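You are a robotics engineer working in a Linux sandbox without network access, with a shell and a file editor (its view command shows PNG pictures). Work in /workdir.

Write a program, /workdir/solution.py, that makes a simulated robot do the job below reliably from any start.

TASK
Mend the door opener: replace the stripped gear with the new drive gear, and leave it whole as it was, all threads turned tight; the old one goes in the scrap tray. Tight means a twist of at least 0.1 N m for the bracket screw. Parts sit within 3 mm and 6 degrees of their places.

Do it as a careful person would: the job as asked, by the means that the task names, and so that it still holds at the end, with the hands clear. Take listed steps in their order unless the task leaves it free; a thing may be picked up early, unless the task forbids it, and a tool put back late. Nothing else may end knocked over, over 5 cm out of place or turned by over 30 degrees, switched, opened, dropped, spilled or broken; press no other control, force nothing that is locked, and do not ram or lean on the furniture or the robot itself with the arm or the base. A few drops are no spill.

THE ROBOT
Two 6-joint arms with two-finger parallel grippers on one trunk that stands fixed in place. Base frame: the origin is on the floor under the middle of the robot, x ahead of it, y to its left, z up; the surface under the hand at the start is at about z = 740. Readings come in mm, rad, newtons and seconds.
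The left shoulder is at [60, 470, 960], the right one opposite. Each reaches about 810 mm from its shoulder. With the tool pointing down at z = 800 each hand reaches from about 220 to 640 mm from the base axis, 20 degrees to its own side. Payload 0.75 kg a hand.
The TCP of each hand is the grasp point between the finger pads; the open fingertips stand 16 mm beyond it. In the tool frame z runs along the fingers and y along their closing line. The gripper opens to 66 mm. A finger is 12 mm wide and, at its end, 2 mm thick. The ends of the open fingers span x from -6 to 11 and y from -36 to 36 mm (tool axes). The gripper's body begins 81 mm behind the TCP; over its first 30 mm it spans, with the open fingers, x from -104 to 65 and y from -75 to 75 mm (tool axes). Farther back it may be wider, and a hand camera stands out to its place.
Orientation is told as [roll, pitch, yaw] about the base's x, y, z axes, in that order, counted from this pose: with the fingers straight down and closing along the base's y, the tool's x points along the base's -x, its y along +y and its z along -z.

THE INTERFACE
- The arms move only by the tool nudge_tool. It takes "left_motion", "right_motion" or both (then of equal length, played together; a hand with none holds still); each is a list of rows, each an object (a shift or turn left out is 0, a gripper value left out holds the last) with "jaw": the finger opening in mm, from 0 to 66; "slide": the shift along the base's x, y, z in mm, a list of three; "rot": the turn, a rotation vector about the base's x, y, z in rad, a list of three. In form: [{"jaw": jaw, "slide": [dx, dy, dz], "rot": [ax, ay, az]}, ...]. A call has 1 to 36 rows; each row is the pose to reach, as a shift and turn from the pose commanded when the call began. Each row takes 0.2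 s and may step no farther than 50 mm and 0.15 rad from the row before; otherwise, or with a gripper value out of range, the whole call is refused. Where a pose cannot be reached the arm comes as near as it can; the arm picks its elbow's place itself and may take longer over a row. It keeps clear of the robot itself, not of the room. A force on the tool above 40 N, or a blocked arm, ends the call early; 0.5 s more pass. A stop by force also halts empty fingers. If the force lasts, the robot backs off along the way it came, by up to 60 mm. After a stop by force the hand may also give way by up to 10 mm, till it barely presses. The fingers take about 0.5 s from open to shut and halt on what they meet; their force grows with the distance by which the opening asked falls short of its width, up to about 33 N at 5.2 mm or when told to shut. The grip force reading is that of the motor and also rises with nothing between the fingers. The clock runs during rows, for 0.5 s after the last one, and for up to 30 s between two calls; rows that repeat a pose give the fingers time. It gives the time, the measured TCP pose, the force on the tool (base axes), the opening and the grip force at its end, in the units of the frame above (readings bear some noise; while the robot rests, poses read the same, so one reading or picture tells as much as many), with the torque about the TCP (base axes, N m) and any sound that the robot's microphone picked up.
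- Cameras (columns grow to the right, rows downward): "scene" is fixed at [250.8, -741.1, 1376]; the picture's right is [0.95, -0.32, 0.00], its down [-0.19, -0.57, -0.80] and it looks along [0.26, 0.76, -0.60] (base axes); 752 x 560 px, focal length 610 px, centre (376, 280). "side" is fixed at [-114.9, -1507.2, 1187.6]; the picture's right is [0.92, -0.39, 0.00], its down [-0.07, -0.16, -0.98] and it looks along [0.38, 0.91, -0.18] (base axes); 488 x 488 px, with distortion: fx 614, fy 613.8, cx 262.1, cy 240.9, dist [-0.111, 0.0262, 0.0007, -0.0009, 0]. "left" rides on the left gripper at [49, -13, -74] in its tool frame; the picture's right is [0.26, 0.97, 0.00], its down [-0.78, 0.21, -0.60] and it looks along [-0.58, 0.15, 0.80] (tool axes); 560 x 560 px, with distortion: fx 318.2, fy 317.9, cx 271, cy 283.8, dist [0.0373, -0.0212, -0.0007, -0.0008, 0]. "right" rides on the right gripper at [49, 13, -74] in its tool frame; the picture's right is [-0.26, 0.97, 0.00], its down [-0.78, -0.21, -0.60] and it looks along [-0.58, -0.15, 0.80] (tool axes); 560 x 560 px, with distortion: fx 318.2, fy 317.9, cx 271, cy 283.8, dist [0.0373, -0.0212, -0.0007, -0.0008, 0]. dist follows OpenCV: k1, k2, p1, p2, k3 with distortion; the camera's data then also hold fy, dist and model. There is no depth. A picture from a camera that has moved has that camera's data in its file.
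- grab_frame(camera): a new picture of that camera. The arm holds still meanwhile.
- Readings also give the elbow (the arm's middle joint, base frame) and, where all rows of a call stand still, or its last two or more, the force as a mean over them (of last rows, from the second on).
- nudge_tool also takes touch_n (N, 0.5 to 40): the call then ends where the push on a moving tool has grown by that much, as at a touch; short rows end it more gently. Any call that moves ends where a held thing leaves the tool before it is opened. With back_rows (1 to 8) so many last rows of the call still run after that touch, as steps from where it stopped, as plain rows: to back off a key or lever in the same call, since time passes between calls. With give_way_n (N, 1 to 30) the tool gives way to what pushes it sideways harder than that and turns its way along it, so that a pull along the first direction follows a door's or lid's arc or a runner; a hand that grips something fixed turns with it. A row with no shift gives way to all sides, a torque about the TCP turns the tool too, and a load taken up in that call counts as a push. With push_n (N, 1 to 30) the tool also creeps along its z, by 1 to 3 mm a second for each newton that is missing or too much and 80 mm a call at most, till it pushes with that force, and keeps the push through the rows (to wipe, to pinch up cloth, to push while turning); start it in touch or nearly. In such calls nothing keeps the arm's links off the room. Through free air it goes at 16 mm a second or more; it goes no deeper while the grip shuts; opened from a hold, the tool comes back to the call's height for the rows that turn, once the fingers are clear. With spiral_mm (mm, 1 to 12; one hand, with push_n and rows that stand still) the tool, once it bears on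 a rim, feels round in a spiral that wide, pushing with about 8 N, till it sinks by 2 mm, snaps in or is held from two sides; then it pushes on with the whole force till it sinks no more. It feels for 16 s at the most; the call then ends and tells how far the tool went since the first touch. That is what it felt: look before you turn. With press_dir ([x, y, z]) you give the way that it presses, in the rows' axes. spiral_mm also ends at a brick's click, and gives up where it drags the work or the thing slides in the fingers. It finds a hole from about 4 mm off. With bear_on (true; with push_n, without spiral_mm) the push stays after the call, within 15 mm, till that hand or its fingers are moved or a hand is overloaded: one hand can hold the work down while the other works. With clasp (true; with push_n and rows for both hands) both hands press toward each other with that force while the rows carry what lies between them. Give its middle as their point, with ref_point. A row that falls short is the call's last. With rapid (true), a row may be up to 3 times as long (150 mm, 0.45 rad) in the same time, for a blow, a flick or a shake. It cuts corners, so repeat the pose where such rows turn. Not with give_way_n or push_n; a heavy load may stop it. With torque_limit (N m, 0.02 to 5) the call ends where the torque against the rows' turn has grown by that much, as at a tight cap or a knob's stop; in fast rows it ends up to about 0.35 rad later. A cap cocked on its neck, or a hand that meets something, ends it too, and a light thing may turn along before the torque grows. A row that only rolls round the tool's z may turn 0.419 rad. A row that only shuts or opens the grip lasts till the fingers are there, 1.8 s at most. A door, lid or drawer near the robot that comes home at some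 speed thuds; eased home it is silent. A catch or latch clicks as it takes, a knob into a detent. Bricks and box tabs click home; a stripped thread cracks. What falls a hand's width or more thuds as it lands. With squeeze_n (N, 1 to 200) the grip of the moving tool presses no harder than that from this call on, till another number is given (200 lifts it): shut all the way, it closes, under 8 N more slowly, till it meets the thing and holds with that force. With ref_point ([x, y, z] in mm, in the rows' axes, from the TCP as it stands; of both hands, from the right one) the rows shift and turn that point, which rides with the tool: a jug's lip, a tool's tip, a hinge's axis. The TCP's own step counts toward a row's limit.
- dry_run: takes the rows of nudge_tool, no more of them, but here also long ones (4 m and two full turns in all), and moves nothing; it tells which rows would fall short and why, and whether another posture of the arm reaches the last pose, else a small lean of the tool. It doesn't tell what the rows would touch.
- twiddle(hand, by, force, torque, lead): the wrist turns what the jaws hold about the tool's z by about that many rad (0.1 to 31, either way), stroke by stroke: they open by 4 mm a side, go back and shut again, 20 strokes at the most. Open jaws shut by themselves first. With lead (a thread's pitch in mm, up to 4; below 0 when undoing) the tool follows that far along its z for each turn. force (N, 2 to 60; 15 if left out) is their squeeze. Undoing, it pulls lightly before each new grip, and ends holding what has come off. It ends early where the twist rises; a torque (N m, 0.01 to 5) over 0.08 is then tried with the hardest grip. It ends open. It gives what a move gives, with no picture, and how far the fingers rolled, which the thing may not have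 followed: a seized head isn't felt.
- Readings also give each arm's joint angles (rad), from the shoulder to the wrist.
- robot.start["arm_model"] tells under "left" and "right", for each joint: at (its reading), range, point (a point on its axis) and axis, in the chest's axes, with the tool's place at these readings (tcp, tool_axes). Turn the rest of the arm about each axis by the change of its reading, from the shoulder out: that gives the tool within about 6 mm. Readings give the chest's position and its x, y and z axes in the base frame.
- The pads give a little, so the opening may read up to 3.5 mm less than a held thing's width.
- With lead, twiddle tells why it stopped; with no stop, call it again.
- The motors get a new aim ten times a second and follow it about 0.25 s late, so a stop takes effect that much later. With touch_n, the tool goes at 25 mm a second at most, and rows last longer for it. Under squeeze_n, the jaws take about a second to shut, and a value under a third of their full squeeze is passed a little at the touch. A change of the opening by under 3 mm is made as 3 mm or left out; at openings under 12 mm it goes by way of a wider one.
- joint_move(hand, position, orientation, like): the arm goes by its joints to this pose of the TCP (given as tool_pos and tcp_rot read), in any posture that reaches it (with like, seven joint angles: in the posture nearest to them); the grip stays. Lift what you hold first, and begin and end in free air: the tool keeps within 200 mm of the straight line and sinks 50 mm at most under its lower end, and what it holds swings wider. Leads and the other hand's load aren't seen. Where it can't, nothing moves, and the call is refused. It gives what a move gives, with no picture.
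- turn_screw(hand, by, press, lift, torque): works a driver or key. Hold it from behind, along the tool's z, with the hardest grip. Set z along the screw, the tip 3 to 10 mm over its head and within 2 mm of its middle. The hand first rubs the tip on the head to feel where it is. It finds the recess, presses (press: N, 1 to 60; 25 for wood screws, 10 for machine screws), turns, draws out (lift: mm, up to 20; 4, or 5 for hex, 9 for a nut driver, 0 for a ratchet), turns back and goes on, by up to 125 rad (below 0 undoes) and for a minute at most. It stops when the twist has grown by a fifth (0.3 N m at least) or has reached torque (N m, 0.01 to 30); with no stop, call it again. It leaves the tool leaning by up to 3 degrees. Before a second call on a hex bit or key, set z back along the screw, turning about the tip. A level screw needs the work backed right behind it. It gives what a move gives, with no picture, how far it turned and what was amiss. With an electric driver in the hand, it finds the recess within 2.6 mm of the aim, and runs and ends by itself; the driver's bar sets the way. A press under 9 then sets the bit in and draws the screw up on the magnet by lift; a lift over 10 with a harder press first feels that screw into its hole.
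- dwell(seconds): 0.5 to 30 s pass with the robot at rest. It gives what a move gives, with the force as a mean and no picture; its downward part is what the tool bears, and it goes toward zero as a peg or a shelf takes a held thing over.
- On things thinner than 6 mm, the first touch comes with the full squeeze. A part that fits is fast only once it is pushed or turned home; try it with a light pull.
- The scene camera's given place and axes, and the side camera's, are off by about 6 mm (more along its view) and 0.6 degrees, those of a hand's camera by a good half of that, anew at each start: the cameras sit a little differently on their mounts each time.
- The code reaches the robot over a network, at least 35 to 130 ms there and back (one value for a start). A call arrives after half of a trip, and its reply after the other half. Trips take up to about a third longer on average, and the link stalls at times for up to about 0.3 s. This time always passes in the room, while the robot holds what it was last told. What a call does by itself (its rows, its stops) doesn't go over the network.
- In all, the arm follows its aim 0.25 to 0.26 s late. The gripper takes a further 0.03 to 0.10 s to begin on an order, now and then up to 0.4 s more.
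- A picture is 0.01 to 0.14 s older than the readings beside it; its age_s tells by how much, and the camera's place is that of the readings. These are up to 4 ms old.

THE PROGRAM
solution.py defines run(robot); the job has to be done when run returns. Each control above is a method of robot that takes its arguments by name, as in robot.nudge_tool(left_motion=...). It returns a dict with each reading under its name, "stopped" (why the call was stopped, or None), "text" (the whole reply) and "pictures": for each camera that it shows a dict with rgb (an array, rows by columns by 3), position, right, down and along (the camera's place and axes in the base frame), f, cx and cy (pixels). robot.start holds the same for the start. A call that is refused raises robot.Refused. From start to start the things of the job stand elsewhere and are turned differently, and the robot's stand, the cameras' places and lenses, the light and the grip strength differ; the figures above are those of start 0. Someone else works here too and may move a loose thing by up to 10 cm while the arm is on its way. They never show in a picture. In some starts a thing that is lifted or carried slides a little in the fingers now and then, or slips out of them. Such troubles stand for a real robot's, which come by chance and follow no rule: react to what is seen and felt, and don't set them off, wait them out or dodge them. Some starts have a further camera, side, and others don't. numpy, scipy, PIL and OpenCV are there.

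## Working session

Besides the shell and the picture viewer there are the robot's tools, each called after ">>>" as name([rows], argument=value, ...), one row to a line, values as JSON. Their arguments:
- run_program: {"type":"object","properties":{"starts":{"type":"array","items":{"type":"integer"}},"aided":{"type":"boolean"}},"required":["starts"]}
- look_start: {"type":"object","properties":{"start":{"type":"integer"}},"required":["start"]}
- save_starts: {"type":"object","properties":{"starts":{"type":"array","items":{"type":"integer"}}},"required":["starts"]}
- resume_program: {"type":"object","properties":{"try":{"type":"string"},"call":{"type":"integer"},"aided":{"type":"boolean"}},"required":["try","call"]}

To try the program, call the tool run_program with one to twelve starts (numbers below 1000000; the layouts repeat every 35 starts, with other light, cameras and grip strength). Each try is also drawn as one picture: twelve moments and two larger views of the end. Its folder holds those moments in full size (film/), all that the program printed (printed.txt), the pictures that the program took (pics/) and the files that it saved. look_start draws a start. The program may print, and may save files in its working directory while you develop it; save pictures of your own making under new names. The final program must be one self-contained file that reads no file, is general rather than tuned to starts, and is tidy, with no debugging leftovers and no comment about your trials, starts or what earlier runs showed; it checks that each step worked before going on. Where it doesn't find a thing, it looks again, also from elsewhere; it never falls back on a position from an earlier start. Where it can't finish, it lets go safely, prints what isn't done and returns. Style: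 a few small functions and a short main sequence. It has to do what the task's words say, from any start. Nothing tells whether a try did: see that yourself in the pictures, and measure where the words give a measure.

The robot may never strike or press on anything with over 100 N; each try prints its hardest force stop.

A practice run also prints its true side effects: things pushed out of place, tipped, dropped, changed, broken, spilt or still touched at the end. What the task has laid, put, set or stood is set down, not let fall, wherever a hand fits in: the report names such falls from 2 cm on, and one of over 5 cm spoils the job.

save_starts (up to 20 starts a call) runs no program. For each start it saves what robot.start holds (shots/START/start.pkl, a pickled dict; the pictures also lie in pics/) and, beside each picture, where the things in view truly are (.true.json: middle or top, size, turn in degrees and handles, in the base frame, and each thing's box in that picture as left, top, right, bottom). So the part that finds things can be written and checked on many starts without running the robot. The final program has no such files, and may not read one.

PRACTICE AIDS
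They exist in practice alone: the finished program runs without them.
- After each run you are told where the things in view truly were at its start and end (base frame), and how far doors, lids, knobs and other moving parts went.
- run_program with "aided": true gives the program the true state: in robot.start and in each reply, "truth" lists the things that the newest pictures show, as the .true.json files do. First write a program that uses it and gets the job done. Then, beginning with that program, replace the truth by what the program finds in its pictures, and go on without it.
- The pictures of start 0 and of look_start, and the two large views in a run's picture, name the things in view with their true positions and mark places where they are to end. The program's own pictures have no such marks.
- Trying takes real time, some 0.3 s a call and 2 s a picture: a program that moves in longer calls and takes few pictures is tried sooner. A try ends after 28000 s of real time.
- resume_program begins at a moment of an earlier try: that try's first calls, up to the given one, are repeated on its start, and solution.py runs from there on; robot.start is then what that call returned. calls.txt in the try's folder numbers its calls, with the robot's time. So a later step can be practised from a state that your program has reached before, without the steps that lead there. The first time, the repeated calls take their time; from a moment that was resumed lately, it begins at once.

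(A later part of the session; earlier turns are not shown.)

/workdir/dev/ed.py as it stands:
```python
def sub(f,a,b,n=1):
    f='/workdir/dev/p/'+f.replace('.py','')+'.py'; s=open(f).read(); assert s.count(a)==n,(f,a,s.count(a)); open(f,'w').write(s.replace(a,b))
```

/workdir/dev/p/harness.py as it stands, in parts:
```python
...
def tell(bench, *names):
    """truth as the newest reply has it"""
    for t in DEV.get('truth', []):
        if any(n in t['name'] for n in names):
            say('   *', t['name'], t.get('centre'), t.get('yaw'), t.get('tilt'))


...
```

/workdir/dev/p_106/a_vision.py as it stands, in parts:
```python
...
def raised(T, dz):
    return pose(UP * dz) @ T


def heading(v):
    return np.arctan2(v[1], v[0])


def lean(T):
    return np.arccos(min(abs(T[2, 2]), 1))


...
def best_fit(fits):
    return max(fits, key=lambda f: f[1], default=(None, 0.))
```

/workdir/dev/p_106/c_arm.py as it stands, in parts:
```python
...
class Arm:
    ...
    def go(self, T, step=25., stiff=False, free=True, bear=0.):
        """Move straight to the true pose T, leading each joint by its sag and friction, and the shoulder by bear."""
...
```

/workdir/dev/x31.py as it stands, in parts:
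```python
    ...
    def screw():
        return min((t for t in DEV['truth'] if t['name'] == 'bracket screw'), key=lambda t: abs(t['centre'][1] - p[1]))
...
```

```bash
cd /workdir/dev; cat p/c_arm.py; cat p/harness.py
```

```text
# ---------------------------------------------------------------- the arms

TIPS = np.array([3.5, 0, 16])
FINGERS = np.array([(2, 28, 8, 9), (2, -28, 8, 9), (2, 0, 8, 9), (0, 38, -30, 22), (0, -38, -30, 22)], float)
BODY = np.array([(0, 50, -85, 28), (0, -50, -85, 28), (47, 0, -84, 25), (-80, 0, -105, 28), (-45, 0, -110, 28),
                 (0, 0, -135, 45), (0, 0, -195, 42)], float)


def finger_outline(gap):
    parts = []
    for s in (-1, 1):
        near, far = np.array([8.9, s * (gap / 2 + 1.3), 16]), np.array([-1.2, s * gap / 2, 16])
        back, flank = np.array([-14.7, s * 4.1, -40]), np.array([4., s * 9.05, -20])
        parts += [line(far + [1, 0, 0], far + [9, 0, 0], (0, -s, 0), -LIGHT, 0, .5),
                  line(far + .05 * back, far + .9 * back, (0, -s, 0), -LIGHT, 0, 2.5),
                  line(near + .1 * flank, near + .8 * flank, (1, 0, .5), -LIGHT, 0, 1.6)]
    return np.vstack(parts)


def finger_bulk(gap, side):
    corners = np.array([(-1.2, 0, 16), (8.9, 0, 16), (8.9, 1.5, 16), (-27, 7, -55), (17, 7, -55), (18, 24, -30),
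                        (-20, 40, -45)])
    return (corners + [0, gap / 2, 0]) * [1, side, 1]


class Arm:
    """An arm's model, that model's errors as learnt from pictures, and the arm's moves."""
    JOINTS = [0, 1, 3, 4, 5, 6]
    FRICTION = np.array([.003, .015, .003, .002, .002, .002])
    SLACK = np.array([0, 0, .35, .4, .8, 0])  # the share of a joint's lag that it makes up once the arm moves
    REACH, LOWEST = 592, 1.2

    def __init__(self, bench, name):
        self.bench, self.name, self.side = bench, name, 1 if name == 'left' else -1
        model, chest = bench.now['arm_model'][name], np.array(bench.now['chest position'])
        self.zero, axes, points = (np.array(model[key])[self.JOINTS] for key in ('at', 'axis', 'point'))
        self.axes, self.points = axes / norm(axes, axis=1)[:, None], points + chest
        self.rest = pose(model['tcp'] + chest, turn(turn_of(np.transpose(model['tool_axes']))))
        self.shoulder = self.points[1]
        self.picture = bench.now['pictures'][name]
        self.mount = inv(self.reading()) @ View(self.picture).T
        self.bias, self.doubt = np.zeros(9), spread(.02, .04, .04, .06, .05, .02, 10, 10, 4)
        self.sag, self.seen_at = np.array([0, .018, .006, 0, 0, 0]), self.joints()
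        self.aim, self.load = None, None
        self.home = pose((300, 400 * self.side, 1060), pointing(0))

    def get(self, key):
        return np.array(self.bench.now[f'{self.name}_{key}'])

    def joints(self):
        return self.get('joint angles')[self.JOINTS]

    def wrist(self):
        return self.joints()[5] * np.sign(self.axes[5] @ self.rest[:3, 2])

    def reading(self):
        return pose(self.get('tool_pos'), Rotation.from_euler('xyz', self.get('tcp_rot')).as_matrix() @ DOWN)

    def forward(self, q):
        """The model's tool pose and Jacobian at the joint angles q."""
        T, axes, points = np.eye(4), [], []
        for axis, point, R in zip(self.axes, self.points, turn(self.axes * (q - self.zero)[:, None])):
            axes.append(T[:3, :3] @ axis)
            points.append(apply(T, point))
            T = T @ pose(point - R @ point, R)
        T = T @ self.rest
        return T, np.vstack([np.cross(axes, T[:3, 3] - points).T, np.transpose(axes)])

    def reading_at(self, q):
        return self.forward(q)[0] @ inv(self.forward(self.joints())[0]) @ self.reading()

    @staticmethod
    def without(J, joint, gap):
        """The turns of the other joints that close the gap; the tool's lean gives way."""
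        weight = np.array([1, 1, 1, 30, 30, 30.])
        return np.linalg.lstsq(np.delete(J, joint, 1) * weight[:, None], gap * weight, rcond=None)[0]

    def joints_at(self, reading, q):
        T = reading @ inv(self.reading()) @ self.forward(self.joints())[0]
        for _ in range(60):
            now, J = self.forward(q)
            d = np.linalg.solve(J, gap_to(now, T))
            if q[2] + d[2] < .1:
                d = np.insert(self.without(J, 2, gap_to(now, T) - J[:, 2] * (.1 - q[2])), 2, .1 - q[2])
            q = q + d / max(1., abs(d).max() / .3)
            if abs(d).max() < 1e-5:
                break
        return q

    def true(self, q=None):
        """Where the tool really is at the joint readings q."""
        return pose(self.bias[6:]) @ self.reading_at((self.joints() if q is None else q) + self.bias[:6])

    def solve(self, T, q, shoulder=None):
        """Joint readings near q for the true pose T, if need be with the shoulder's angle given."""
        q = self.joints_at(pose(-self.bias[6:]) @ T, q + self.bias[:6]) - self.bias[:6]
        if shoulder is not None or q[1] > self.LOWEST:
            q[1] = shoulder or self.LOWEST
            for _ in range(4):
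                q += np.insert(self.without(self.forward(q + self.bias[:6])[1], 1, gap_to(self.true(q), T)), 1, 0)
        return q

    # seeing

    def calibrate(self, least):
        """Correct the camera's mount from the outline of the fingers."""
        view, E = View(self.bench.picture(self.name), self.mount), finger_outline(self.get('finger_gap'))
        doubt = spread(5, 5, 5, .005, .005, .005)
        T, good, _ = best_fit(fit(view, E, np.eye(4), PINCH, doubt, pose(p), (7, 5, 3, 2, 2), 4)
                              for p in itertools.product(range(-10, 11, 4), repeat=3))
        say('calibrate', self.name, T[:3, 3], good)  #D
        if good > least:
            self.mount = inv(T) @ self.mount
        return good > least

    def masked(self, tool, load):
        """The last picture as a view from this pose of the tool, less what the fingers and the load hide."""
        view = View(self.picture, tool @ self.mount)
        for side in (-1, 1):
            view = view.without(apply(tool, finger_bulk(self.get('finger_gap'), side)))
        return view.without(apply(tool @ load.held, load.hull)) if load else view

    def view(self, of_load=False):
        """A new picture. Where it shows the opener, that corrects the arm's model."""
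        self.picture, where = self.bench.picture(self.name), self.bench.opener.T
        view = self.masked(self.true(), self.load)
        blur = np.inf if where is None else self.locate(view, self.bench.landmarks(), where)
        view = self.masked(self.true(), None if of_load else self.load)
        view.located, view.sharp = blur < np.inf, blur < 1.2
        self.bench.note(self, view)  #D
        return view

    def locate(self, view, E, where):
        """Correct the model from the outline E, known to stand at where. Gives the doubt left about the hand."""
        q, tool = self.joints(), self.true()
        drift = .0005 + abs(q - self.seen_at)[[0, 1, 2, 2, 2, 5]] * [.012, .012, .012, .012, .012, .0024]
        doubt = self.doubt + spread(*drift, .2, .2, .2)
        H = np.hstack([self.forward(q + self.bias[:6])[1], np.eye(6)[:, :3]])
        S = H @ doubt @ H.T + spread(.1, .1, .1, .001, .001, .001)
        guesses = sweep(view, E, where, 60, 3, 4) if np.trace(S[:3, :3]) > 16 else []
        T, good, left = best_fit(fit(view, E, where, tool[:3, 3], S, guess) for guess in guesses + [where])
        target, gain = where @ inv(T) @ tool, doubt @ H.T @ inv(S)
        say('  locate', self.name, gap_to(tool, target)[:3], np.degrees(gap_to(tool, target)[3:]), good, np.sqrt(np.diag(left))[:3])  #D
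        if good < min(.42 + norm(gap_to(tool, target) * np.repeat([.015, 8], 3)), .75):
            return np.inf
        for _ in range(3):
            self.bias = self.bias + gain @ gap_to(self.true(), target)
        self.doubt, self.seen_at = doubt - gain @ (S - left) @ gain.T, q
        return np.sqrt(np.diag(left)[:2].max())

    # planning

    def stretch(self, T):
        """From the shoulder to the wrist."""
        return T[:3, 3] - 200 * T[:3, 2] - self.shoulder

    def elbow(self, T):
        """From the shoulder to the elbow."""
        v = self.stretch(T)
        rise = UP - v * v[2] / (v @ v)
        return v / 2 + rise / norm(rise) * np.sqrt(max(303 ** 2 - v @ v / 4, 0))

    def crook(self, T):
        """How far the hand is bent in from the forearm's line. A straight wrist is hard to steer."""
        v = self.stretch(T)
        return ((v - self.elbow(T)) / 303 - T[:3, 2])[:2] @ v[:2] / norm(v[:2])

    def twist(self, T):
        """The hand's yaw, counted from the arm's own heading."""
        return heading(turn(-UP * heading(self.stretch(T))) @ np.cross(T[:3, 1], UP))

    def between(self, A, B, shares):
        """Poses on the straight way from A to B, turning the way that the wrist can."""
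        yaw = UP * (self.twist(B) - self.twist(A) + heading(self.stretch(B)) - heading(self.stretch(A)))
        rest = turn_of(turn(-yaw) @ B[:3, :3] @ A[:3, :3].T)
        return [pose(A[:3, 3] * (1 - s) + B[:3, 3] * s, turn(yaw * s) @ turn(rest * s) @ A[:3, :3]) for s in shares]

    def within_reach(self, T, spare=12):
        v = self.stretch(T)
        excess = 1 - np.sqrt((self.REACH - spare) ** 2 - v[2] ** 2) / norm(v[:2])
        return pose(-max(excess, 0) * v * [1, 1, 0]) @ T

    def clearance(self, T, whole=True):
        """How far the forearm and the hand stay from all things; if whole, also the fingers and their load."""
        balls = np.vstack([BODY, FINGERS]) if whole else BODY
        if whole and self.load:
            margin = np.full(len(self.load.bulk), self.load.askew * max(self.load.patch) / 4)
            balls = np.vstack([balls, np.c_[apply(self.load.held, self.load.bulk), margin]])
        P = np.vstack([apply(T, balls[:, :3]), self.shoulder + np.linspace(self.stretch(T), self.elbow(T), 7)])
        return (self.bench.distance(P, self.load) - np.r_[balls[:, 3], np.full(7, 32)]).min()

    def room(self, T, whole=True):
        return min(self.clearance(T, whole), 3 * (self.REACH - norm(self.stretch(T))), norm(T[:2, 3]) - 215)

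    def over(self, T, least=30):
        """The lowest pose above T from which the hand can move sideways."""
        return next((raised(T, h) for h in range(least, 220, 5) if self.clearance(raised(T, h)) > 10), raised(T, least))

    def route(self, A, B):
        """The lowest clear way from A to B. It may be as tight as an end is, but only close to that end."""
        def lift(T):
            enough = min(15, *(room - 1 + .25 * norm((T - P)[:2, 3]) for P, room in ends))
            heights = np.arange(0, max(1120 - T[2, 3], 1), 8)
            return next((h for h in heights if self.clearance(self.within_reach(raised(T, h))) > enough), heights[-1])

        ends, d = [(T, self.clearance(T)) for T in (A, B)], gap_to(A, self.between(A, B, [.5])[0])
        poses = self.between(A, B, np.linspace(0, 1, 3 + int(norm(d[:3]) / 7 + norm(d[3:]) / .08)))
        lifts, corners = maximum_filter1d([lift(T) for T in poses], 3), [0]
        while corners[-1] < len(poses) - 1:
            rises = lifts[corners[-1] + 1:] - lifts[corners[-1]]
            corners.append(len(poses) - 1 - np.argmax((rises / np.arange(1, len(rises) + 1))[::-1]))
        say('  route', self.name, A[:3, 3].round(), [raised(poses[k], lifts[k])[:3, 3].round() for k in corners if lifts[k]], B[:3, 3].round())  #D
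        return [self.within_reach(raised(poses[k], lifts[k])) for k in corners if lifts[k]] + [B]

    # moving

    def sync(self):
        """Command the pose that the arm is in, so that the commanded pose is known."""
        self.aim = self.reading_at(self.joints() - self.sag)
        self.bench.call('joint_move', hand=self.name, position=self.aim[:3, 3].tolist(),
                        orientation=Rotation.from_matrix(self.aim[:3, :3] @ DOWN).as_euler('xyz').tolist(),
                        like=np.insert(self.joints(), 2, 0).tolist())

    def send(self, steps, jaw=None, **options):
        """Play shifts and turns from the commanded pose. Tells whether they ran to their end."""
        grip = {} if jaw is None else {'jaw': jaw}
        rows = [dict(slide=d[:3].tolist(), rot=d[3:].tolist(), **grip) for d in steps]
        reply = self.bench.call('nudge_tool', **{self.name + '_motion': rows}, **options)
        stopped = reply['stopped'] or 'out of reach' in reply['text']
        self.aim = moved(self.aim, steps[-1])
        if stopped:
            say('STOPPED', stopped, self.true()[:3, 3], self.get('finger_gap'))  #D
            self.sync()
        return not stopped

    def go(self, T, step=25., stiff=False, free=True, bear=0.):
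        """Move straight to the true pose T, leading each joint by its sag and friction, and the shoulder by bear."""
        start, now = self.joints(), self.true()
        half = self.between(now, T, [.5])[0]
        bend = abs(self.solve(T, start)[2] - start[2])
        n = 1 + int(max(norm(gap_to(now, T)[:3]) / step, norm(gap_to(now, half)[3:]) / .055, bend / .06))
        shares = np.r_[.5, 1:n, n - .3, n - .08, n] / n if n > 1 else [1]
        aims, q, way = [], start, np.zeros(6)
        for P in self.between(now, T, shares):
            last, q = q, self.solve(P, q, start[1] if stiff else None)
            way = np.clip(way + (q - last) / .004, -1, 1)
            aims.append(self.reading_at(q - self.sag + self.FRICTION * way + [0, bear, 0, 0, 0, 0]))
        if not self.follow(aims + aims[-1:]):
            return False
        if free:
            off = self.joints() - self.joints_at(self.aim, self.joints())
            slid = (abs(way) == 1) & ((self.joints() - start) * way > .005)
            stuck = np.clip(self.sag, off - self.FRICTION, off + self.FRICTION)
            seen = np.where(slid, off + self.FRICTION * way, stuck)
            self.sag = self.sag + .3 * (seen - self.sag)
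        return True

    def follow(self, aims):
        d = gap_to(self.aim, aims[0])
        n = int(max(norm(d[:3]) / 45, norm(d[3:]) / .14)) + 1
        aims = [moved(self.aim, d * k / n) for k in range(1, n)] + aims
        return all(self.send([gap_to(self.aim, A) for A in aims[k:k + 24]]) for k in range(0, len(aims), 24))

    def settle(self, T, tolerance=1., tries=3):
        for _ in range(tries):
            d = gap_to(self.true(), T)
            if norm(d[:3] * [1, 1, .6]) > tolerance or norm(d[3:]) > .025:
                self.go(T, stiff=abs(self.solve(T, self.joints())[1] - self.joints()[1]) < .015)

    def travel(self, T):
        """Go to T round all that is known to stand in the way. The other arm makes room first."""
        for arm in self.bench.arms:
            if arm is not self and arm.true()[1, 3] * arm.side < 350:
                arm.travel_alone(arm.home)
        self.bench.working = self
        self.travel_alone(T)

    def travel_alone(self, T):
        for stop in self.route(self.true(), T):
            if not self.go(stop, 25 if self.load else 35):
                raise Missed(f'the {self.name} arm was stopped on its way')

    def roll(self, angle, sink=0):
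        """Bear down by sink and turn the hand, while the wrist keeps the fingertips in place."""
        steps, wrist = [], apply(self.aim, (0, 0, -200))
        for a in np.linspace(0, angle, int(abs(angle) / .4) + 2):
            T = self.aim @ level((0, 0, 0), a)
            swing = np.cross(apply(T, TIPS) - wrist, apply(self.aim, TIPS) - wrist) / 216 ** 2
            steps.append(gap_to(self.aim, raised(about(wrist, swing) @ T, -sink)))
        self.send(steps)

    def jaw(self, gap, rows=2, **options):
        return self.send([np.zeros(6)] * rows, gap, **options)

    def holds(self):
        return self.get('finger_gap') > self.load.width - 6

    def check_grip(self):
        if not self.holds():
            raise Missed(f'the {self.load.name} is not in the hand')

    def land(self, point, goal, clear, depth, tolerance=.5):
        """Sink by the shoulder alone while the wrist steers a point of the hand over the goal.

        The point stays clear above the goal until it is centred; then it is led to that depth below it.
        An early touch ends the move.
        """
        for left in range(20, -1, -1):
            q, tool, step = self.joints(), self.true(), np.zeros(6)
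            J, aim = self.forward(q + self.bias[:6])[1], self.joints_at(self.aim, q)
            J = J[:3] + np.cross(J[3:].T, tool[:3, :3] @ point).T
            miss = goal - apply(tool, point) + np.r_[J[:2] @ (self.SLACK * (q - aim - self.sag)), 0]
            say('    land', -miss)  #D
            centred = bool(not left or norm(miss[:2]) < tolerance and -miss[2] < clear + 1.5)
            step[1] = (miss[2] - depth if centred else np.clip(miss[2] + clear, -4, 0)) / J[2, 1]
            step[3:5] = np.linalg.solve(J[:2, 3:5], miss[:2] - .7 * J[:2, 1] * step[1] if centred else .8 * miss[:2])
            self.follow([self.reading_at(aim + step * share) for share in (.25, .5, .75) * centred + (1, 1, 1)])
            if self.load:
                self.check_grip()
            if centred or self.get('ft_force')[2] > 16:
                say('    landed', apply(self.true(), point) - goal, self.get('ft_force'), 20 - left)  #D
                return

    def rock(self, width):
        y = self.true()[:3, 1]
        self.send([np.r_[width * (np.cross(y, UP) * np.sin(a) + .4 * y * np.sin(2 * a)),
                         self.load.play * (UP * np.sin(2 * a) + .3 * y * np.sin(3 * a))]
                   for a in np.linspace(0, 2 * np.pi, 17)[1:]])

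    def ease(self, T, way, rocks=6):
        """Go up (way 1) or down to T in short steps, and rock the load where it binds. Tells whether it got there."""
        stalls, left = 0, way * (T - self.true())[2, 3]
        while left > 4.5 and stalls <= rocks and self.holds():
            self.go(raised(T, -way * max(left - 14, -3)), 5, free=False)
            say('   ease', gap_to(T, self.true())[:3], self.get('ft_force'))  #D
            if way * (T - self.true())[2, 3] > max(left - 4, 4.5):
                stalls += 1
                if stalls <= rocks:
                    self.rock(2 + .7 * stalls)
                    say('    rock', gap_to(T, self.true())[:3], self.get('ft_force'))  #D
            left = way * (T - self.true())[2, 3]
        self.check_grip()
        return left < 4.5

    def seek(self, T):
        """Push the load lightly down to T, feeling round for the way where it bears on a rim. Gives the way left."""
        stalls, left = 0, np.inf
        while left > 4.5 and stalls < 3 and self.get('finger_gap') > self.load.width - 2.5:
            self.bench.call('nudge_tool', **{self.name + '_motion': [{}, {}]}, push_n=6, spiral_mm=5,
                            press_dir=[0, 0, -1])
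            say('   seek', gap_to(T, self.true())[:3], self.get('ft_force'), str(self.bench.now['stopped'])[29:90], self.bench.now.get('heard'))  #D
            self.sync()
            self.check_grip()
            left, was = (self.true() - T)[2, 3], left
            stalls += left > was - 4
        return left

    def press(self, T, force):
        """Push down in small steps until the tool bears that force, something snaps home, or it is well below T."""
        for _ in range(force):
            if self.get('ft_force')[2] > force or 'snap' in self.bench.heard or (T - self.true())[2, 3] > 4:
                break
            self.send([np.r_[-3 * UP, 0, 0, 0]])


# ---- development harness
import zlib, base64, pickle, traceback, time
np.set_printoptions(precision=2, suppress=True, linewidth=220)
DEV = {}


def say(*a):
    a = ['%4d %5.0f' % (DEV['n'], DEV['bench'].now['clock']), *[('%.2f' % x if isinstance(x, float) else x) for x in a]]
    print(*a, file=open('say.txt', 'a'))
    if str(a[1]).startswith(('## end', '## FAIL')):
        print(*a)


def tell(bench, *names):
    """truth as the newest reply has it"""
    for t in DEV.get('truth', []):
        if any(n in t['name'] for n in names):
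            say('   *', t['name'], t.get('centre'), t.get('yaw'), t.get('tilt'))


def run(robot):
    import copy
    states, log, notes = {}, [], []
    DEV['n'] = 0

    def keep(step):
        b = DEV['bench']
        robot_, b.robot = b.robot, None
        now, b.now = b.now, {k: v for k, v in b.now.items() if k not in ('pictures', 'truth', 'text', 'arm_model')}
        if step >= 0 or DEV['n'] not in states:
            states[DEV['n']] = zlib.compress(pickle.dumps((step, DEV['n'], dump(b))))
        b.robot, b.now = robot_, now

    def dump(b):
        things = {k: {a: getattr(t, a) for a in ('T', 'held', 'grip', 'places', 'misses', 'fell', 'askew', 'collar', 'hand') if hasattr(t, a)} for k, t in b.things.items()}
        arms = [{k: v for k, v in a.__dict__.items() if k not in ('bench', 'load', 'picture')} for a in b.arms]
        loads = [[k for k, t in b.things.items() if t is a.load] for a in b.arms]
        return things, arms, loads, np.packbits(b.table), b.now

    plain = Bench.call

    def call(self, name, **kw):
        keep(-1)
        DEV['n'] += 1
        reply = plain(self, name, **kw)
        if 'truth' in reply:
            DEV['truth'] = reply['truth']
        log.append((DEV['n'], name, kw, {k: v for k, v in reply.items() if k != 'pictures'}))
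        return reply

    def note(self, arm, view):
        pic = dict(rgb=cv2.imencode('.png', view.rgb[..., :3].astype(np.uint8))[1], f=view.f, c=view.c, dist=view.dist, T=view.T,
                   hidden=np.packbits(view.hidden))
        notes.append(dict(n=DEV['n'], cam=arm.name if arm else 'scene', pic=pic, tool=arm.true() if arm else None,
                          gap=arm.get('finger_gap') if arm else None, truth=DEV.get('truth'),
                          things={k: (t.T, t.held) for k, t in self.things.items()}))
    Bench.call, Bench.note = call, note
    plain_send = Arm.send
    rng = np.random.default_rng([int(abs(robot.start['left_tool_pos'][0]) * 10), int(abs(robot.start['right_tool_pos'][1]) * 10), DROP[3] if DROP else 0])
    DEV['rows'] = rng.integers(DROP[1], DROP[2]) if DROP else 1e9

    def send(self, steps, jaw=None, **options):
        if self.load and DROP and DEV.get('step') == DROP[0] and DEV['rows'] >= 0 and self.true()[2, 3] > DROP[4]:
            k = DEV['rows']
            DEV['rows'] -= len(steps)
            if DEV['rows'] < 0:
                steps = (list(steps) + [steps[-1]] * 3)[:k + 3]
                rows = [dict(slide=d[:3].tolist(), rot=d[3:].tolist(), **({'jaw': self.load.width + 4} if i >= k else {})) for i, d in enumerate(steps)]
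                self.bench.call('nudge_tool', **{self.name + '_motion': rows})
                self.bench.call('nudge_tool', **{self.name + '_motion': [dict(jaw=0)] * 3})
                self.sync()
                self.bench.picture('scene')
                say('DROPPED', self.load.name, 'at', self.true()[:3, 3] - self.bench.opener.T[:3, 3], [(t['name'], (t['centre'] - self.bench.opener.T[:3, 3]).round(), t.get('tilt')) for t in DEV.get('truth', []) if self.load.name.split()[-1] in t['name'] and t.get('centre')])
                self.bench.scene()
                return False
        return plain_send(self, steps, jaw, **options)
    Arm.send = send
    first = 0
    if STATE:
        first, DEV['n'], (things, arms, loads, table, now) = pickle.loads(zlib.decompress(base64.b64decode(STATE)))
        init, Arm.__init__ = Arm.__init__, lambda self, bench, name: None
        bench = Bench(robot)
        for k, d in things.items():
            bench.things[k].__dict__.update(d)
        for a, d, load in zip(bench.arms, arms, loads):
            a.__dict__.update(d, bench=bench, load=bench.things[load[0]] if load else None)
        bench.table = np.unpackbits(table)[:bench.table.size].reshape(bench.table.shape).astype(bool)
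        if 'left_tool_pos' not in bench.now:
            bench.now = now
    else:
        bench = Bench(robot)
    DEV['bench'] = bench
    k = first
    try:
        steps = plan(bench)
        for k, (text, action, *args) in enumerate(steps):
            if 0 <= first <= k < LAST and (not ONLY or k in ONLY):
                DEV['step'] = k
                keep(k)
                say('##', k, text)
                t0 = time.process_time()
                attempt(bench, action, *args)
        k = min(LAST, len(steps))
        if first >= 0: keep(k)
        say('## end', k, 'cpu', time.process_time())
        if 'extra' in globals():
            extra(bench)
    except Exception:
        print(traceback.format_exc().splitlines()[-1]); say(traceback.format_exc())
        say('## FAILED in', k)
    finally:
        pickle.dump(log, open('log.pkl', 'wb'))
        pickle.dump(notes, open('notes.pkl', 'wb'))
        pickle.dump(states, open('states.pkl', 'wb'))
```

```bash
cd /workdir/dev; cat > e50.py <<'EOF'
from ed import sub
sub('g_tipped', "    T, good = best_fit([(T, .5), *(glints", "    T, _ = best_fit([(T, .5), *(glints")
sub('g_tipped', "np.degrees([heading(T[:, 2]), lean(T)]), good); tell(bench, 'bracket screw')  #D\n    arm.go(raised(T @ screw.grip, 14))", "np.degrees([heading(T[:, 2]), lean(T)])); tell(bench, 'bracket screw')  #D\n    arm.go(raised(T @ screw.grip, 14))")
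EOF
python3 e50.py; ls -d ../runs/11[0-9]* ../runs/120*; python3 mp.py from=111:1072:9
```

```text
../runs/110_start1080
../runs/111_start1072
../runs/112_start1072
../runs/113_start1072
../runs/114_start200
../runs/114_start201
../runs/114_start202
../runs/114_start203
../runs/114_start204
../runs/114_start205
../runs/114_start206
../runs/114_start207
../runs/114_start208
../runs/114_start209
../runs/114_start210
../runs/114_start211
../runs/115_start1072
../runs/116_start1072
../runs/117_start1072
../runs/118_start206
../runs/119_start206
../runs/120_start206
resume 111_start1072 call 529
```

>>> resume_program(try="111_start1072", call=529)

```text
start 1072: the program ran to its end; ended at 1647 s after 469 calls; force stops 0; side effects: none; picture: runs/121_start1072/film.png
truly, at the start (base frame, mm): new drive gear middle [487.0, 181.0, 755.0], turned -106.0 degrees; bearing bracket middle [450.0, -140.0, 818.0], turned -90.0 degrees; chain sprocket middle [450.0, -140.0, 833.0], turned -90.0 degrees; bracket screw middle [450.0, -82.0, 811.0], turned -90.0 degrees; bracket screw middle [450.0, -198.0, 811.0], turned -90.0 degrees; shaft cap middle [450.0, -140.0, 851.0], turned -90.0 degrees; stripped gear middle [450.0, -140.0, 789.0], turned -90.0 degrees; scrap tray inside top [562.0, -351.0, 744.0], turned -17.0 degrees; cross screwdriver middle [384.0, -501.0, 848.0], turned -78.0 degrees; screw block middle [349.0, -447.0, 775.0], turned -60.0 degrees; scrap tray middle [562.0, -351.0, 754.0], turned -107.0 degrees
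truly, at the end (base frame, mm): new drive gear middle [450.0, -140.0, 789.0], turned 163.0 degrees; bearing bracket middle [450.0, -141.0, 818.0], turned -90.0 degrees; chain sprocket middle [450.0, -140.0, 833.0], turned -100.0 degrees; bracket screw middle [450.0, -82.0, 811.0], turned -140.0 degrees; bracket screw middle [450.0, -198.0, 811.0], turned -141.0 degrees; shaft cap middle [450.0, -140.0, 851.0], turned -92.0 degrees; stripped gear middle [565.0, -347.0, 759.0], turned -78.0 degrees; scrap tray inside top [562.0, -351.0, 744.0], turned -17.0 degrees; cross screwdriver middle [384.0, -503.0, 848.0], turned -57.0 degrees; screw block middle [350.0, -447.0, 775.0], turned -60.0 degrees; scrap tray middle [562.0, -351.0, 754.0], turned -107.0 degrees
 998  1647 ## end 17 cpu 10.26
```

```bash
cd /workdir/dev; python3 mp.py final; python3 lint.py | grep -v nodoc; awk 'length>120' ../solution.py; cp ../solution.py final_122.py; cp -r p p_122
```

```text
unused def run
red 176 unused ['b']
blue 180 unused ['g']
set_down 1159 unused ['part']
[(27, 'make_things'), (24, 'survey'), (23, 'stand_driver'), (22, 'take_screw'), (22, 'spin'), (22, 'free_spot'), (22, 'fit'), (21, 'go'), (19, 'take'), (19, 'land'), (18, 'tighten'), (18, 'take_driver')] 175
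```

>>> run_program(starts=[1083,1084,1085,1086,1087,1088,1089,1090,1091,1092,1093,1094])

```text
start 1083: the program ran to its end; ended at 1550 s after 978 calls; force stops 0; side effects: none; picture: runs/122_start1083/film.png
truly, at the start (base frame, mm): new drive gear middle [669.0, 333.0, 755.0], turned -54.0 degrees; bearing bracket middle [450.0, 60.0, 818.0], turned -90.0 degrees; chain sprocket middle [450.0, 60.0, 833.0], turned -90.0 degrees; bracket screw middle [450.0, 118.0, 811.0], turned -90.0 degrees; bracket screw middle [450.0, 2.0, 811.0], turned -90.0 degrees; shaft cap middle [450.0, 60.0, 851.0], turned -90.0 degrees; stripped gear middle [450.0, 60.0, 789.0], turned -90.0 degrees; scrap tray inside top [526.0, -141.0, 744.0], turned -33.0 degrees; cross screwdriver middle [385.0, -234.0, 848.0], turned -76.0 degrees; screw block middle [349.0, -182.0, 775.0], turned -58.0 degrees; scrap tray middle [526.0, -141.0, 754.0], turned -123.0 degrees
truly, at the end (base frame, mm): new drive gear middle [450.0, 60.0, 789.0], turned -89.0 degrees; bearing bracket middle [450.0, 61.0, 818.0], turned -91.0 degrees; chain sprocket middle [450.0, 60.0, 833.0], turned -85.0 degrees; bracket screw middle [450.0, 118.0, 811.0], turned -157.0 degrees; bracket screw middle [450.0, 2.0, 811.0], turned -146.0 degrees; shaft cap middle [450.0, 60.0, 851.0], turned -83.0 degrees; stripped gear middle [529.0, -150.0, 759.0], turned -146.0 degrees; scrap tray inside top [526.0, -141.0, 744.0], turned -33.0 degrees; cross screwdriver middle [380.0, -238.0, 848.0], turned -9.0 degrees; screw block middle [349.0, -182.0, 775.0], turned -58.0 degrees
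The new gear is in, and the opener is whole again.

start 1084: the program ran to its end; ended at 1582 s after 1036 calls; force stops 0; side effects: none; picture: runs/122_start1084/film.png
truly, at the start (base frame, mm): new drive gear middle [514.0, 344.0, 755.0], turned -29.0 degrees; bearing bracket middle [450.0, 60.0, 818.0], turned -90.0 degrees; chain sprocket middle [450.0, 60.0, 833.0], turned -90.0 degrees; bracket screw middle [450.0, 118.0, 811.0], turned -90.0 degrees; bracket screw middle [450.0, 2.0, 811.0], turned -90.0 degrees; shaft cap middle [450.0, 60.0, 851.0], turned -90.0 degrees; stripped gear middle [450.0, 60.0, 789.0], turned -90.0 degrees; scrap tray inside top [582.0, -211.0, 744.0], turned -14.0 degrees; cross screwdriver middle [389.0, -311.0, 848.0], turned -80.0 degrees; screw block middle [357.0, -257.0, 775.0], turned -62.0 degrees; scrap tray middle [582.0, -211.0, 754.0], turned -104.0 degrees
truly, at the end (base frame, mm): new drive gear middle [449.0, 60.0, 789.0], turned -79.0 degrees; bearing bracket middle [450.0, 61.0, 818.0], turned -91.0 degrees; chain sprocket middle [450.0, 60.0, 833.0], turned -85.0 degrees; bracket screw middle [450.0, 118.0, 811.0], turned -151.0 degrees; bracket screw middle [450.0, 2.0, 811.0], turned 69.0 degrees; shaft cap middle [450.0, 60.0, 851.0], turned -84.0 degrees; stripped gear middle [583.0, -198.0, 759.0], turned -118.0 degrees; scrap tray inside top [582.0, -211.0, 744.0], turned -14.0 degrees; cross screwdriver middle [388.0, -309.0, 848.0], turned -76.0 degrees; screw block middle [357.0, -257.0, 775.0], turned -62.0 degrees
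The new gear is in, and the opener is whole again.

start 1085: the program ran to its end; ended at 1458 s after 911 calls; force stops 0; side effects: none; picture: runs/122_start1085/film.png
truly, at the start (base frame, mm): new drive gear middle [483.0, 324.0, 755.0], turned -6.0 degrees; bearing bracket middle [450.0, -40.0, 818.0], turned -90.0 degrees; chain sprocket middle [450.0, -40.0, 833.0], turned -90.0 degrees; bracket screw middle [450.0, -98.0, 811.0], turned -90.0 degrees; shaft cap middle [450.0, -40.0, 851.0], turned -90.0 degrees; stripped gear middle [450.0, -40.0, 789.0], turned -90.0 degrees; scrap tray inside top [547.0, -323.0, 744.0], turned 4.0 degrees; cross screwdriver middle [424.0, -339.0, 848.0], turned -96.0 degrees; screw block middle [408.0, -278.0, 775.0], turned -78.0 degrees; scrap tray middle [547.0, -323.0, 754.0], turned -86.0 degrees
truly, at the end (base frame, mm): new drive gear middle [450.0, -40.0, 789.0], turned -15.0 degrees; bearing bracket middle [450.0, -40.0, 818.0], turned -91.0 degrees; chain sprocket middle [450.0, -40.0, 833.0], turned -95.0 degrees; bracket screw middle [450.0, 18.0, 811.0], turned -139.0 degrees; bracket screw middle [450.0, -98.0, 811.0], turned -109.0 degrees; shaft cap middle [450.0, -40.0, 851.0], turned -94.0 degrees; stripped gear middle [548.0, -325.0, 759.0], turned -161.0 degrees; scrap tray inside top [547.0, -323.0, 744.0], turned 4.0 degrees; cross screwdriver middle [420.0, -338.0, 848.0], turned -59.0 degrees; screw block middle [408.0, -278.0, 775.0], turned -78.0 degrees; scrap tray middle [547.0, -323.0, 754.0], turned -86.0 degrees
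The new gear is in, and the opener is whole again.

start 1086: the program ran to its end; ended at 1561 s after 948 calls; force stops 1, the hardest at 40 N; side effects: none; picture: runs/122_start1086/film.png
truly, at the start (base frame, mm): new drive gear middle [377.0, 179.0, 755.0], turned -69.0 degrees; bearing bracket middle [450.0, -90.0, 818.0], turned -90.0 degrees; chain sprocket middle [450.0, -90.0, 833.0], turned -90.0 degrees; bracket screw middle [450.0, -32.0, 811.0], turned -90.0 degrees; bracket screw middle [450.0, -148.0, 811.0], turned -90.0 degrees; shaft cap middle [450.0, -90.0, 851.0], turned -90.0 degrees; stripped gear middle [450.0, -90.0, 789.0], turned -90.0 degrees; scrap tray inside top [601.0, -303.0, 744.0], turned 0.0 degrees; cross screwdriver middle [458.0, -364.0, 848.0], turned -91.0 degrees; screw block middle [437.0, -304.0, 775.0], turned -73.0 degrees
truly, at the end (base frame, mm): new drive gear middle [450.0, -90.0, 789.0], turned -143.0 degrees; bearing bracket middle [450.0, -89.0, 818.0], turned -91.0 degrees; chain sprocket middle [450.0, -90.0, 833.0], turned -99.0 degrees; bracket screw middle [450.0, -32.0, 811.0], turned -168.0 degrees; bracket screw middle [450.0, -148.0, 811.0], turned -133.0 degrees; shaft cap middle [450.0, -90.0, 851.0], turned -95.0 degrees; stripped gear middle [603.0, -300.0, 759.0], turned -77.0 degrees; scrap tray inside top [601.0, -303.0, 744.0], turned 0.0 degrees; cross screwdriver middle [454.0, -362.0, 848.0], turned -60.0 degrees; screw block middle [437.0, -304.0, 775.0], turned -73.0 degrees; scrap tray middle [601.0, -303.0, 754.0], turned -90.0 degrees
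The new gear is in, and the opener is whole again.

start 1087: the program ran to its end; ended at 1433 s after 932 calls; force stops 0; side effects: none; picture: runs/122_start1087/film.png
truly, at the start (base frame, mm): new drive gear middle [603.0, 124.0, 755.0], turned 151.0 degrees; bearing bracket middle [450.0, 60.0, 818.0], turned -90.0 degrees; chain sprocket middle [450.0, 60.0, 833.0], turned -90.0 degrees; bracket screw middle [450.0, 118.0, 811.0], turned -90.0 degrees; bracket screw middle [450.0, 2.0, 811.0], turned -90.0 degrees; shaft cap middle [450.0, 60.0, 851.0], turned -90.0 degrees; stripped gear middle [450.0, 60.0, 789.0], turned -90.0 degrees; scrap tray inside top [627.0, -147.0, 744.0], turned 11.0 degrees; cross screwdriver middle [332.0, -287.0, 848.0], turned -124.0 degrees; screw block middle [346.0, -225.0, 775.0], turned -106.0 degrees; scrap tray middle [627.0, -147.0, 754.0], turned -79.0 degrees
truly, at the end (base frame, mm): new drive gear middle [450.0, 60.0, 789.0], turned 95.0 degrees; bearing bracket middle [451.0, 60.0, 818.0], turned -89.0 degrees; chain sprocket middle [450.0, 60.0, 833.0], turned -85.0 degrees; bracket screw middle [450.0, 118.0, 811.0], turned -132.0 degrees; bracket screw middle [450.0, 2.0, 811.0], turned -175.0 degrees; shaft cap middle [450.0, 60.0, 851.0], turned -86.0 degrees; stripped gear middle [631.0, -141.0, 759.0], turned -116.0 degrees; scrap tray inside top [627.0, -147.0, 744.0], turned 11.0 degrees; cross screwdriver middle [326.0, -285.0, 848.0], turned -58.0 degrees; screw block middle [347.0, -225.0, 775.0], turned -105.0 degrees
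The new gear is in, and the opener is whole again.

start 1088: the program ran to its end; ended at 1849 s after 1284 calls; force stops 0; side effects: none; picture: runs/122_start1088/film.png
truly, at the start (base frame, mm): new drive gear middle [480.0, 429.0, 755.0], turned -46.0 degrees; bearing bracket middle [450.0, 60.0, 818.0], turned -90.0 degrees; chain sprocket middle [450.0, 60.0, 833.0], turned -90.0 degrees; bracket screw middle [450.0, 118.0, 811.0], turned -90.0 degrees; bracket screw middle [450.0, 2.0, 811.0], turned -90.0 degrees; shaft cap middle [450.0, 60.0, 851.0], turned -90.0 degrees; stripped gear middle [450.0, 60.0, 789.0], turned -90.0 degrees; scrap tray inside top [545.0, -194.0, 744.0], turned 16.0 degrees; cross screwdriver middle [352.0, -187.0, 848.0], turned -95.0 degrees; screw block middle [334.0, -126.0, 775.0], turned -77.0 degrees; scrap tray middle [545.0, -194.0, 754.0], turned -74.0 degrees
truly, at the end (base frame, mm): new drive gear middle [450.0, 60.0, 789.0], turned -129.0 degrees; bearing bracket middle [451.0, 60.0, 818.0], turned -88.0 degrees; chain sprocket middle [304.0, 181.0, 748.0], turned -93.0 degrees; bracket screw middle [450.0, 118.0, 817.0], turned -95.0 degrees; bracket screw middle [441.0, -5.0, 820.0], turned -51.0 degrees; shaft cap middle [343.0, 72.0, 748.0], turned -99.0 degrees; stripped gear middle [546.0, -185.0, 759.0], turned -114.0 degrees; scrap tray inside top [545.0, -194.0, 744.0], turned 16.0 degrees; cross screwdriver middle [352.0, -187.0, 848.0], turned -95.0 degrees; screw block middle [334.0, -126.0, 775.0], turned -77.0 degrees; scrap tray middle [545.0, -194.0, 754.0], turned -74.0 degrees
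Trying again: the right screw was not upright in its hole.
Trying again: the right screw was not upright in its hole.
Trying again: the right screw was not upright in its hole.
Trying again: the right screw was not upright in its hole.
Trying again: the right screw was not upright in its hole.
Trying again: the right screw was not upright in its hole.
Stopped: the right screw was not upright in its hole. Not done: run in the right screw, run in the left screw, tighten the right screw, tighten the left screw, put the screwdriver back, put the sprocket back, put the cap back, clear the hands

start 1089: the program ran to its end; ended at 1625 s after 945 calls; force stops 0; side effects: none; picture: runs/122_start1089/film.png
truly, at the start (base frame, mm): new drive gear middle [366.0, 326.0, 755.0], turned 27.0 degrees; bearing bracket middle [350.0, 60.0, 818.0], turned -90.0 degrees; chain sprocket middle [350.0, 60.0, 833.0], turned -90.0 degrees; bracket screw middle [350.0, 118.0, 811.0], turned -90.0 degrees; bracket screw middle [350.0, 2.0, 811.0], turned -90.0 degrees; shaft cap middle [350.0, 60.0, 851.0], turned -90.0 degrees; stripped gear middle [350.0, 60.0, 789.0], turned -90.0 degrees; scrap tray inside top [466.0, -116.0, 744.0], turned 13.0 degrees; cross screwdriver middle [315.0, -286.0, 848.0], turned -118.0 degrees; screw block middle [323.0, -224.0, 775.0], turned -100.0 degrees; scrap tray middle [466.0, -116.0, 754.0], turned -77.0 degrees
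truly, at the end (base frame, mm): new drive gear middle [350.0, 60.0, 789.0], turned -23.0 degrees; bearing bracket middle [350.0, 60.0, 818.0], turned -91.0 degrees; chain sprocket middle [350.0, 60.0, 833.0], turned -90.0 degrees; bracket screw middle [350.0, 118.0, 811.0], turned -169.0 degrees; bracket screw middle [350.0, 2.0, 811.0], turned -133.0 degrees; shaft cap middle [350.0, 60.0, 851.0], turned -91.0 degrees; stripped gear middle [466.0, -113.0, 759.0], turned -131.0 degrees; scrap tray inside top [467.0, -116.0, 744.0], turned 13.0 degrees; cross screwdriver middle [312.0, -286.0, 848.0], turned -45.0 degrees; screw block middle [326.0, -223.0, 775.0], turned -99.0 degrees
The new gear is in, and the opener is whole again.

start 1090: the program ran to its end; ended at 1581 s after 986 calls; force stops 0; side effects: none; picture: runs/122_start1090/film.png
truly, at the start (base frame, mm): new drive gear middle [399.0, 272.0, 755.0], turned -113.0 degrees; bearing bracket middle [400.0, -40.0, 818.0], turned -90.0 degrees; chain sprocket middle [400.0, -40.0, 833.0], turned -90.0 degrees; bracket screw middle [400.0, 18.0, 811.0], turned -90.0 degrees; bracket screw middle [400.0, -98.0, 811.0], turned -90.0 degrees; shaft cap middle [400.0, -40.0, 851.0], turned -90.0 degrees; stripped gear middle [400.0, -40.0, 789.0], turned -90.0 degrees; scrap tray inside top [538.0, -281.0, 744.0], turned -7.0 degrees; cross screwdriver middle [424.0, -335.0, 848.0], turned -105.0 degrees; screw block middle [418.0, -272.0, 775.0], turned -87.0 degrees
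truly, at the end (base frame, mm): new drive gear middle [400.0, -41.0, 789.0], turned -156.0 degrees; bearing bracket middle [400.0, -39.0, 818.0], turned -90.0 degrees; chain sprocket middle [400.0, -40.0, 833.0], turned -92.0 degrees; bracket screw middle [400.0, 18.0, 811.0], turned -131.0 degrees; shaft cap middle [400.0, -40.0, 851.0], turned -91.0 degrees; stripped gear middle [540.0, -277.0, 759.0], turned -161.0 degrees; scrap tray inside top [538.0, -281.0, 744.0], turned -7.0 degrees; cross screwdriver middle [419.0, -332.0, 848.0], turned -63.0 degrees; screw block middle [418.0, -272.0, 775.0], turned -87.0 degrees; scrap tray middle [538.0, -281.0, 754.0], turned -97.0 degrees
The new gear is in, and the opener is whole again.

start 1091: the program ran to its end; ended at 1451 s after 910 calls; force stops 0; side effects: none; picture: runs/122_start1091/film.png
truly, at the start (base frame, mm): new drive gear middle [635.0, 357.0, 755.0], turned 88.0 degrees; bearing bracket middle [400.0, 10.0, 818.0], turned -90.0 degrees; chain sprocket middle [400.0, 10.0, 833.0], turned -90.0 degrees; bracket screw middle [400.0, 68.0, 811.0], turned -90.0 degrees; bracket screw middle [400.0, -48.0, 811.0], turned -90.0 degrees; shaft cap middle [400.0, 10.0, 851.0], turned -90.0 degrees; stripped gear middle [400.0, 10.0, 789.0], turned -90.0 degrees; scrap tray inside top [520.0, -204.0, 744.0], turned 21.0 degrees; cross screwdriver middle [294.0, -321.0, 848.0], turned -114.0 degrees; screw block middle [299.0, -258.0, 775.0], turned -96.0 degrees; scrap tray middle [520.0, -204.0, 754.0], turned -69.0 degrees; leaflet middle [719.0, -56.0, 873.0], turned -87.0 degrees
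truly, at the end (base frame, mm): new drive gear middle [400.0, 10.0, 789.0], turned 5.0 degrees; bearing bracket middle [400.0, 11.0, 818.0], turned -91.0 degrees; chain sprocket middle [400.0, 10.0, 833.0], turned -89.0 degrees; bracket screw middle [400.0, 68.0, 811.0], turned -152.0 degrees; bracket screw middle [400.0, -48.0, 811.0], turned -133.0 degrees; shaft cap middle [400.0, 10.0, 851.0], turned -89.0 degrees; stripped gear middle [522.0, -197.0, 759.0], turned -158.0 degrees; scrap tray inside top [520.0, -204.0, 744.0], turned 21.0 degrees; cross screwdriver middle [294.0, -320.0, 848.0], turned -108.0 degrees; screw block middle [298.0, -258.0, 775.0], turned -97.0 degrees; scrap tray middle [520.0, -204.0, 754.0], turned -69.0 degrees
The new gear is in, and the opener is whole again.

start 1092: the program ran to its end; ended at 1613 s after 987 calls; force stops 0; side effects: none; picture: runs/122_start1092/film.png
truly, at the start (base frame, mm): new drive gear middle [641.0, 381.0, 755.0], turned -109.0 degrees; bearing bracket middle [450.0, -40.0, 818.0], turned -90.0 degrees; chain sprocket middle [450.0, -40.0, 833.0], turned -90.0 degrees; bracket screw middle [450.0, 18.0, 811.0], turned -90.0 degrees; bracket screw middle [450.0, -98.0, 811.0], turned -90.0 degrees; shaft cap middle [450.0, -40.0, 851.0], turned -90.0 degrees; stripped gear middle [450.0, -40.0, 789.0], turned -90.0 degrees; scrap tray inside top [575.0, -323.0, 744.0], turned -16.0 degrees; cross screwdriver middle [345.0, -405.0, 848.0], turned -97.0 degrees; screw block middle [330.0, -343.0, 775.0], turned -79.0 degrees; leaflet middle [692.0, 30.0, 873.0], turned -89.0 degrees
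truly, at the end (base frame, mm): new drive gear middle [450.0, -40.0, 789.0], turned -153.0 degrees; bearing bracket middle [450.0, -40.0, 818.0], turned -91.0 degrees; chain sprocket middle [450.0, -39.0, 833.0], turned -94.0 degrees; bracket screw middle [450.0, 18.0, 811.0], turned -165.0 degrees; bracket screw middle [450.0, -98.0, 811.0], turned -83.0 degrees; shaft cap middle [450.0, -40.0, 851.0], turned -95.0 degrees; stripped gear middle [576.0, -314.0, 759.0], turned -160.0 degrees; scrap tray inside top [575.0, -323.0, 744.0], turned -16.0 degrees; cross screwdriver middle [343.0, -409.0, 848.0], turned -38.0 degrees; screw block middle [331.0, -343.0, 775.0], turned -79.0 degrees; scrap tray middle [575.0, -323.0, 754.0], turned -106.0 degrees
The new gear is in, and the opener is whole again.

start 1093: the program ran to its end; ended at 1438 s after 899 calls; force stops 0; side effects: none; picture: runs/122_start1093/film.png
truly, at the start (base frame, mm): new drive gear middle [526.0, 341.0, 755.0], turned 95.0 degrees; bearing bracket middle [450.0, 60.0, 818.0], turned -90.0 degrees; chain sprocket middle [450.0, 60.0, 833.0], turned -90.0 degrees; bracket screw middle [450.0, 118.0, 811.0], turned -90.0 degrees; bracket screw middle [450.0, 2.0, 811.0], turned -90.0 degrees; shaft cap middle [450.0, 60.0, 851.0], turned -90.0 degrees; stripped gear middle [450.0, 60.0, 789.0], turned -90.0 degrees; scrap tray inside top [589.0, -158.0, 744.0], turned -20.0 degrees; cross screwdriver middle [340.0, -227.0, 848.0], turned -121.0 degrees; screw block middle [351.0, -165.0, 775.0], turned -103.0 degrees; scrap tray middle [589.0, -158.0, 754.0], turned -110.0 degrees
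truly, at the end (base frame, mm): new drive gear middle [450.0, 60.0, 789.0], turned 44.0 degrees; bearing bracket middle [450.0, 61.0, 818.0], turned -91.0 degrees; chain sprocket middle [450.0, 60.0, 833.0], turned -84.0 degrees; bracket screw middle [450.0, 118.0, 811.0], turned -117.0 degrees; bracket screw middle [450.0, 2.0, 811.0], turned 158.0 degrees; shaft cap middle [450.0, 60.0, 851.0], turned -84.0 degrees; stripped gear middle [597.0, -163.0, 759.0], turned -111.0 degrees; scrap tray inside top [589.0, -158.0, 744.0], turned -20.0 degrees; cross screwdriver middle [336.0, -231.0, 848.0], turned -72.0 degrees; screw block middle [351.0, -165.0, 775.0], turned -103.0 degrees
The new gear is in, and the opener is whole again.

start 1094: the program ran to its end; ended at 1457 s after 901 calls; force stops 0; side effects: none; picture: runs/122_start1094/film.png
truly, at the start (base frame, mm): new drive gear middle [350.0, 224.0, 755.0], turned -66.0 degrees; bearing bracket middle [400.0, -40.0, 818.0], turned -90.0 degrees; chain sprocket middle [400.0, -40.0, 833.0], turned -90.0 degrees; bracket screw middle [400.0, 18.0, 811.0], turned -90.0 degrees; bracket screw middle [400.0, -98.0, 811.0], turned -90.0 degrees; shaft cap middle [400.0, -40.0, 851.0], turned -90.0 degrees; stripped gear middle [400.0, -40.0, 789.0], turned -90.0 degrees; scrap tray inside top [476.0, -228.0, 744.0], turned -8.0 degrees; cross screwdriver middle [318.0, -344.0, 848.0], turned -108.0 degrees; screw block middle [315.0, -280.0, 775.0], turned -90.0 degrees; scrap tray middle [476.0, -228.0, 754.0], turned -98.0 degrees
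truly, at the end (base frame, mm): new drive gear middle [400.0, -40.0, 789.0], turned -77.0 degrees; bearing bracket middle [401.0, -40.0, 818.0], turned -90.0 degrees; chain sprocket middle [400.0, -40.0, 833.0], turned -70.0 degrees; bracket screw middle [400.0, 18.0, 811.0], turned -115.0 degrees; bracket screw middle [400.0, -98.0, 811.0], turned -117.0 degrees; shaft cap middle [400.0, -40.0, 851.0], turned -91.0 degrees; stripped gear middle [480.0, -235.0, 759.0], turned -152.0 degrees; scrap tray inside top [476.0, -228.0, 744.0], turned -8.0 degrees; cross screwdriver middle [319.0, -343.0, 848.0], turned -109.0 degrees; screw block middle [315.0, -280.0, 775.0], turned -90.0 degrees; scrap tray middle [476.0, -228.0, 754.0], turned -98.0 degrees
The new gear is in, and the opener is whole again.
```

```bash
cd /workdir/dev; cp final_122.py fallback.py; cat pp.py; d=../runs/122_start1088; ls $d $d/pics | head -30; ls $d/pics | wc -l; wc -l $d/calls.txt; sed -n '1,5p' $d/calls.txt
```

```text
"""pp.py run start n1 n2 ... : sheet of a final run's pictures"""
import sys,glob,cv2,numpy as np
r,s=map(int,sys.argv[1:3]); d=f'/workdir/runs/{r:03d}_start{s}/pics/'
ims=[]
for n in sys.argv[3:]:
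    f=glob.glob(d+f'{int(n):03d}_*.png')[0]; im=cv2.imread(f); im=cv2.resize(im,(480*im.shape[1]//im.shape[0],480))[:, :480] if im.shape[0]==im.shape[1] else cv2.copyMakeBorder(cv2.resize(im,(480,357)),0,123,0,0,0)
    im=np.ascontiguousarray(im); cv2.putText(im,f.split('/')[-1],(5,20),0,.6,(0,255,255),2); ims.append(im)
w=min(4,len(ims)) if len(ims)!=6 else 3
while len(ims)%w: ims.append(0*ims[0])
cv2.imwrite('/workdir/dev/a.png',np.vstack([np.hstack(ims[i:i+w]) for i in range(0,len(ims),w)]))
../runs/122_start1088:
calls.txt
film
film.png
pics
printed.txt
solution.py

../runs/122_start1088/pics:
000_left.json
000_left.png
000_right.json
000_right.png
000_scene.json
000_scene.png
000_side.json
000_side.png
006_left.json
006_left.png
013_right.json
013_right.png
015_scene.json
015_scene.png
019_left.json
019_left.png
025_right.json
025_right.png
029_right.json
029_right.png
037_left.json
546
1284 ../runs/122_start1088/calls.txt
1 0.9 s joint_move
2 3.0 s nudge_tool
3 6.4 s nudge_tool
4 7.5 s dwell
5 7.7 s grab_frame
```

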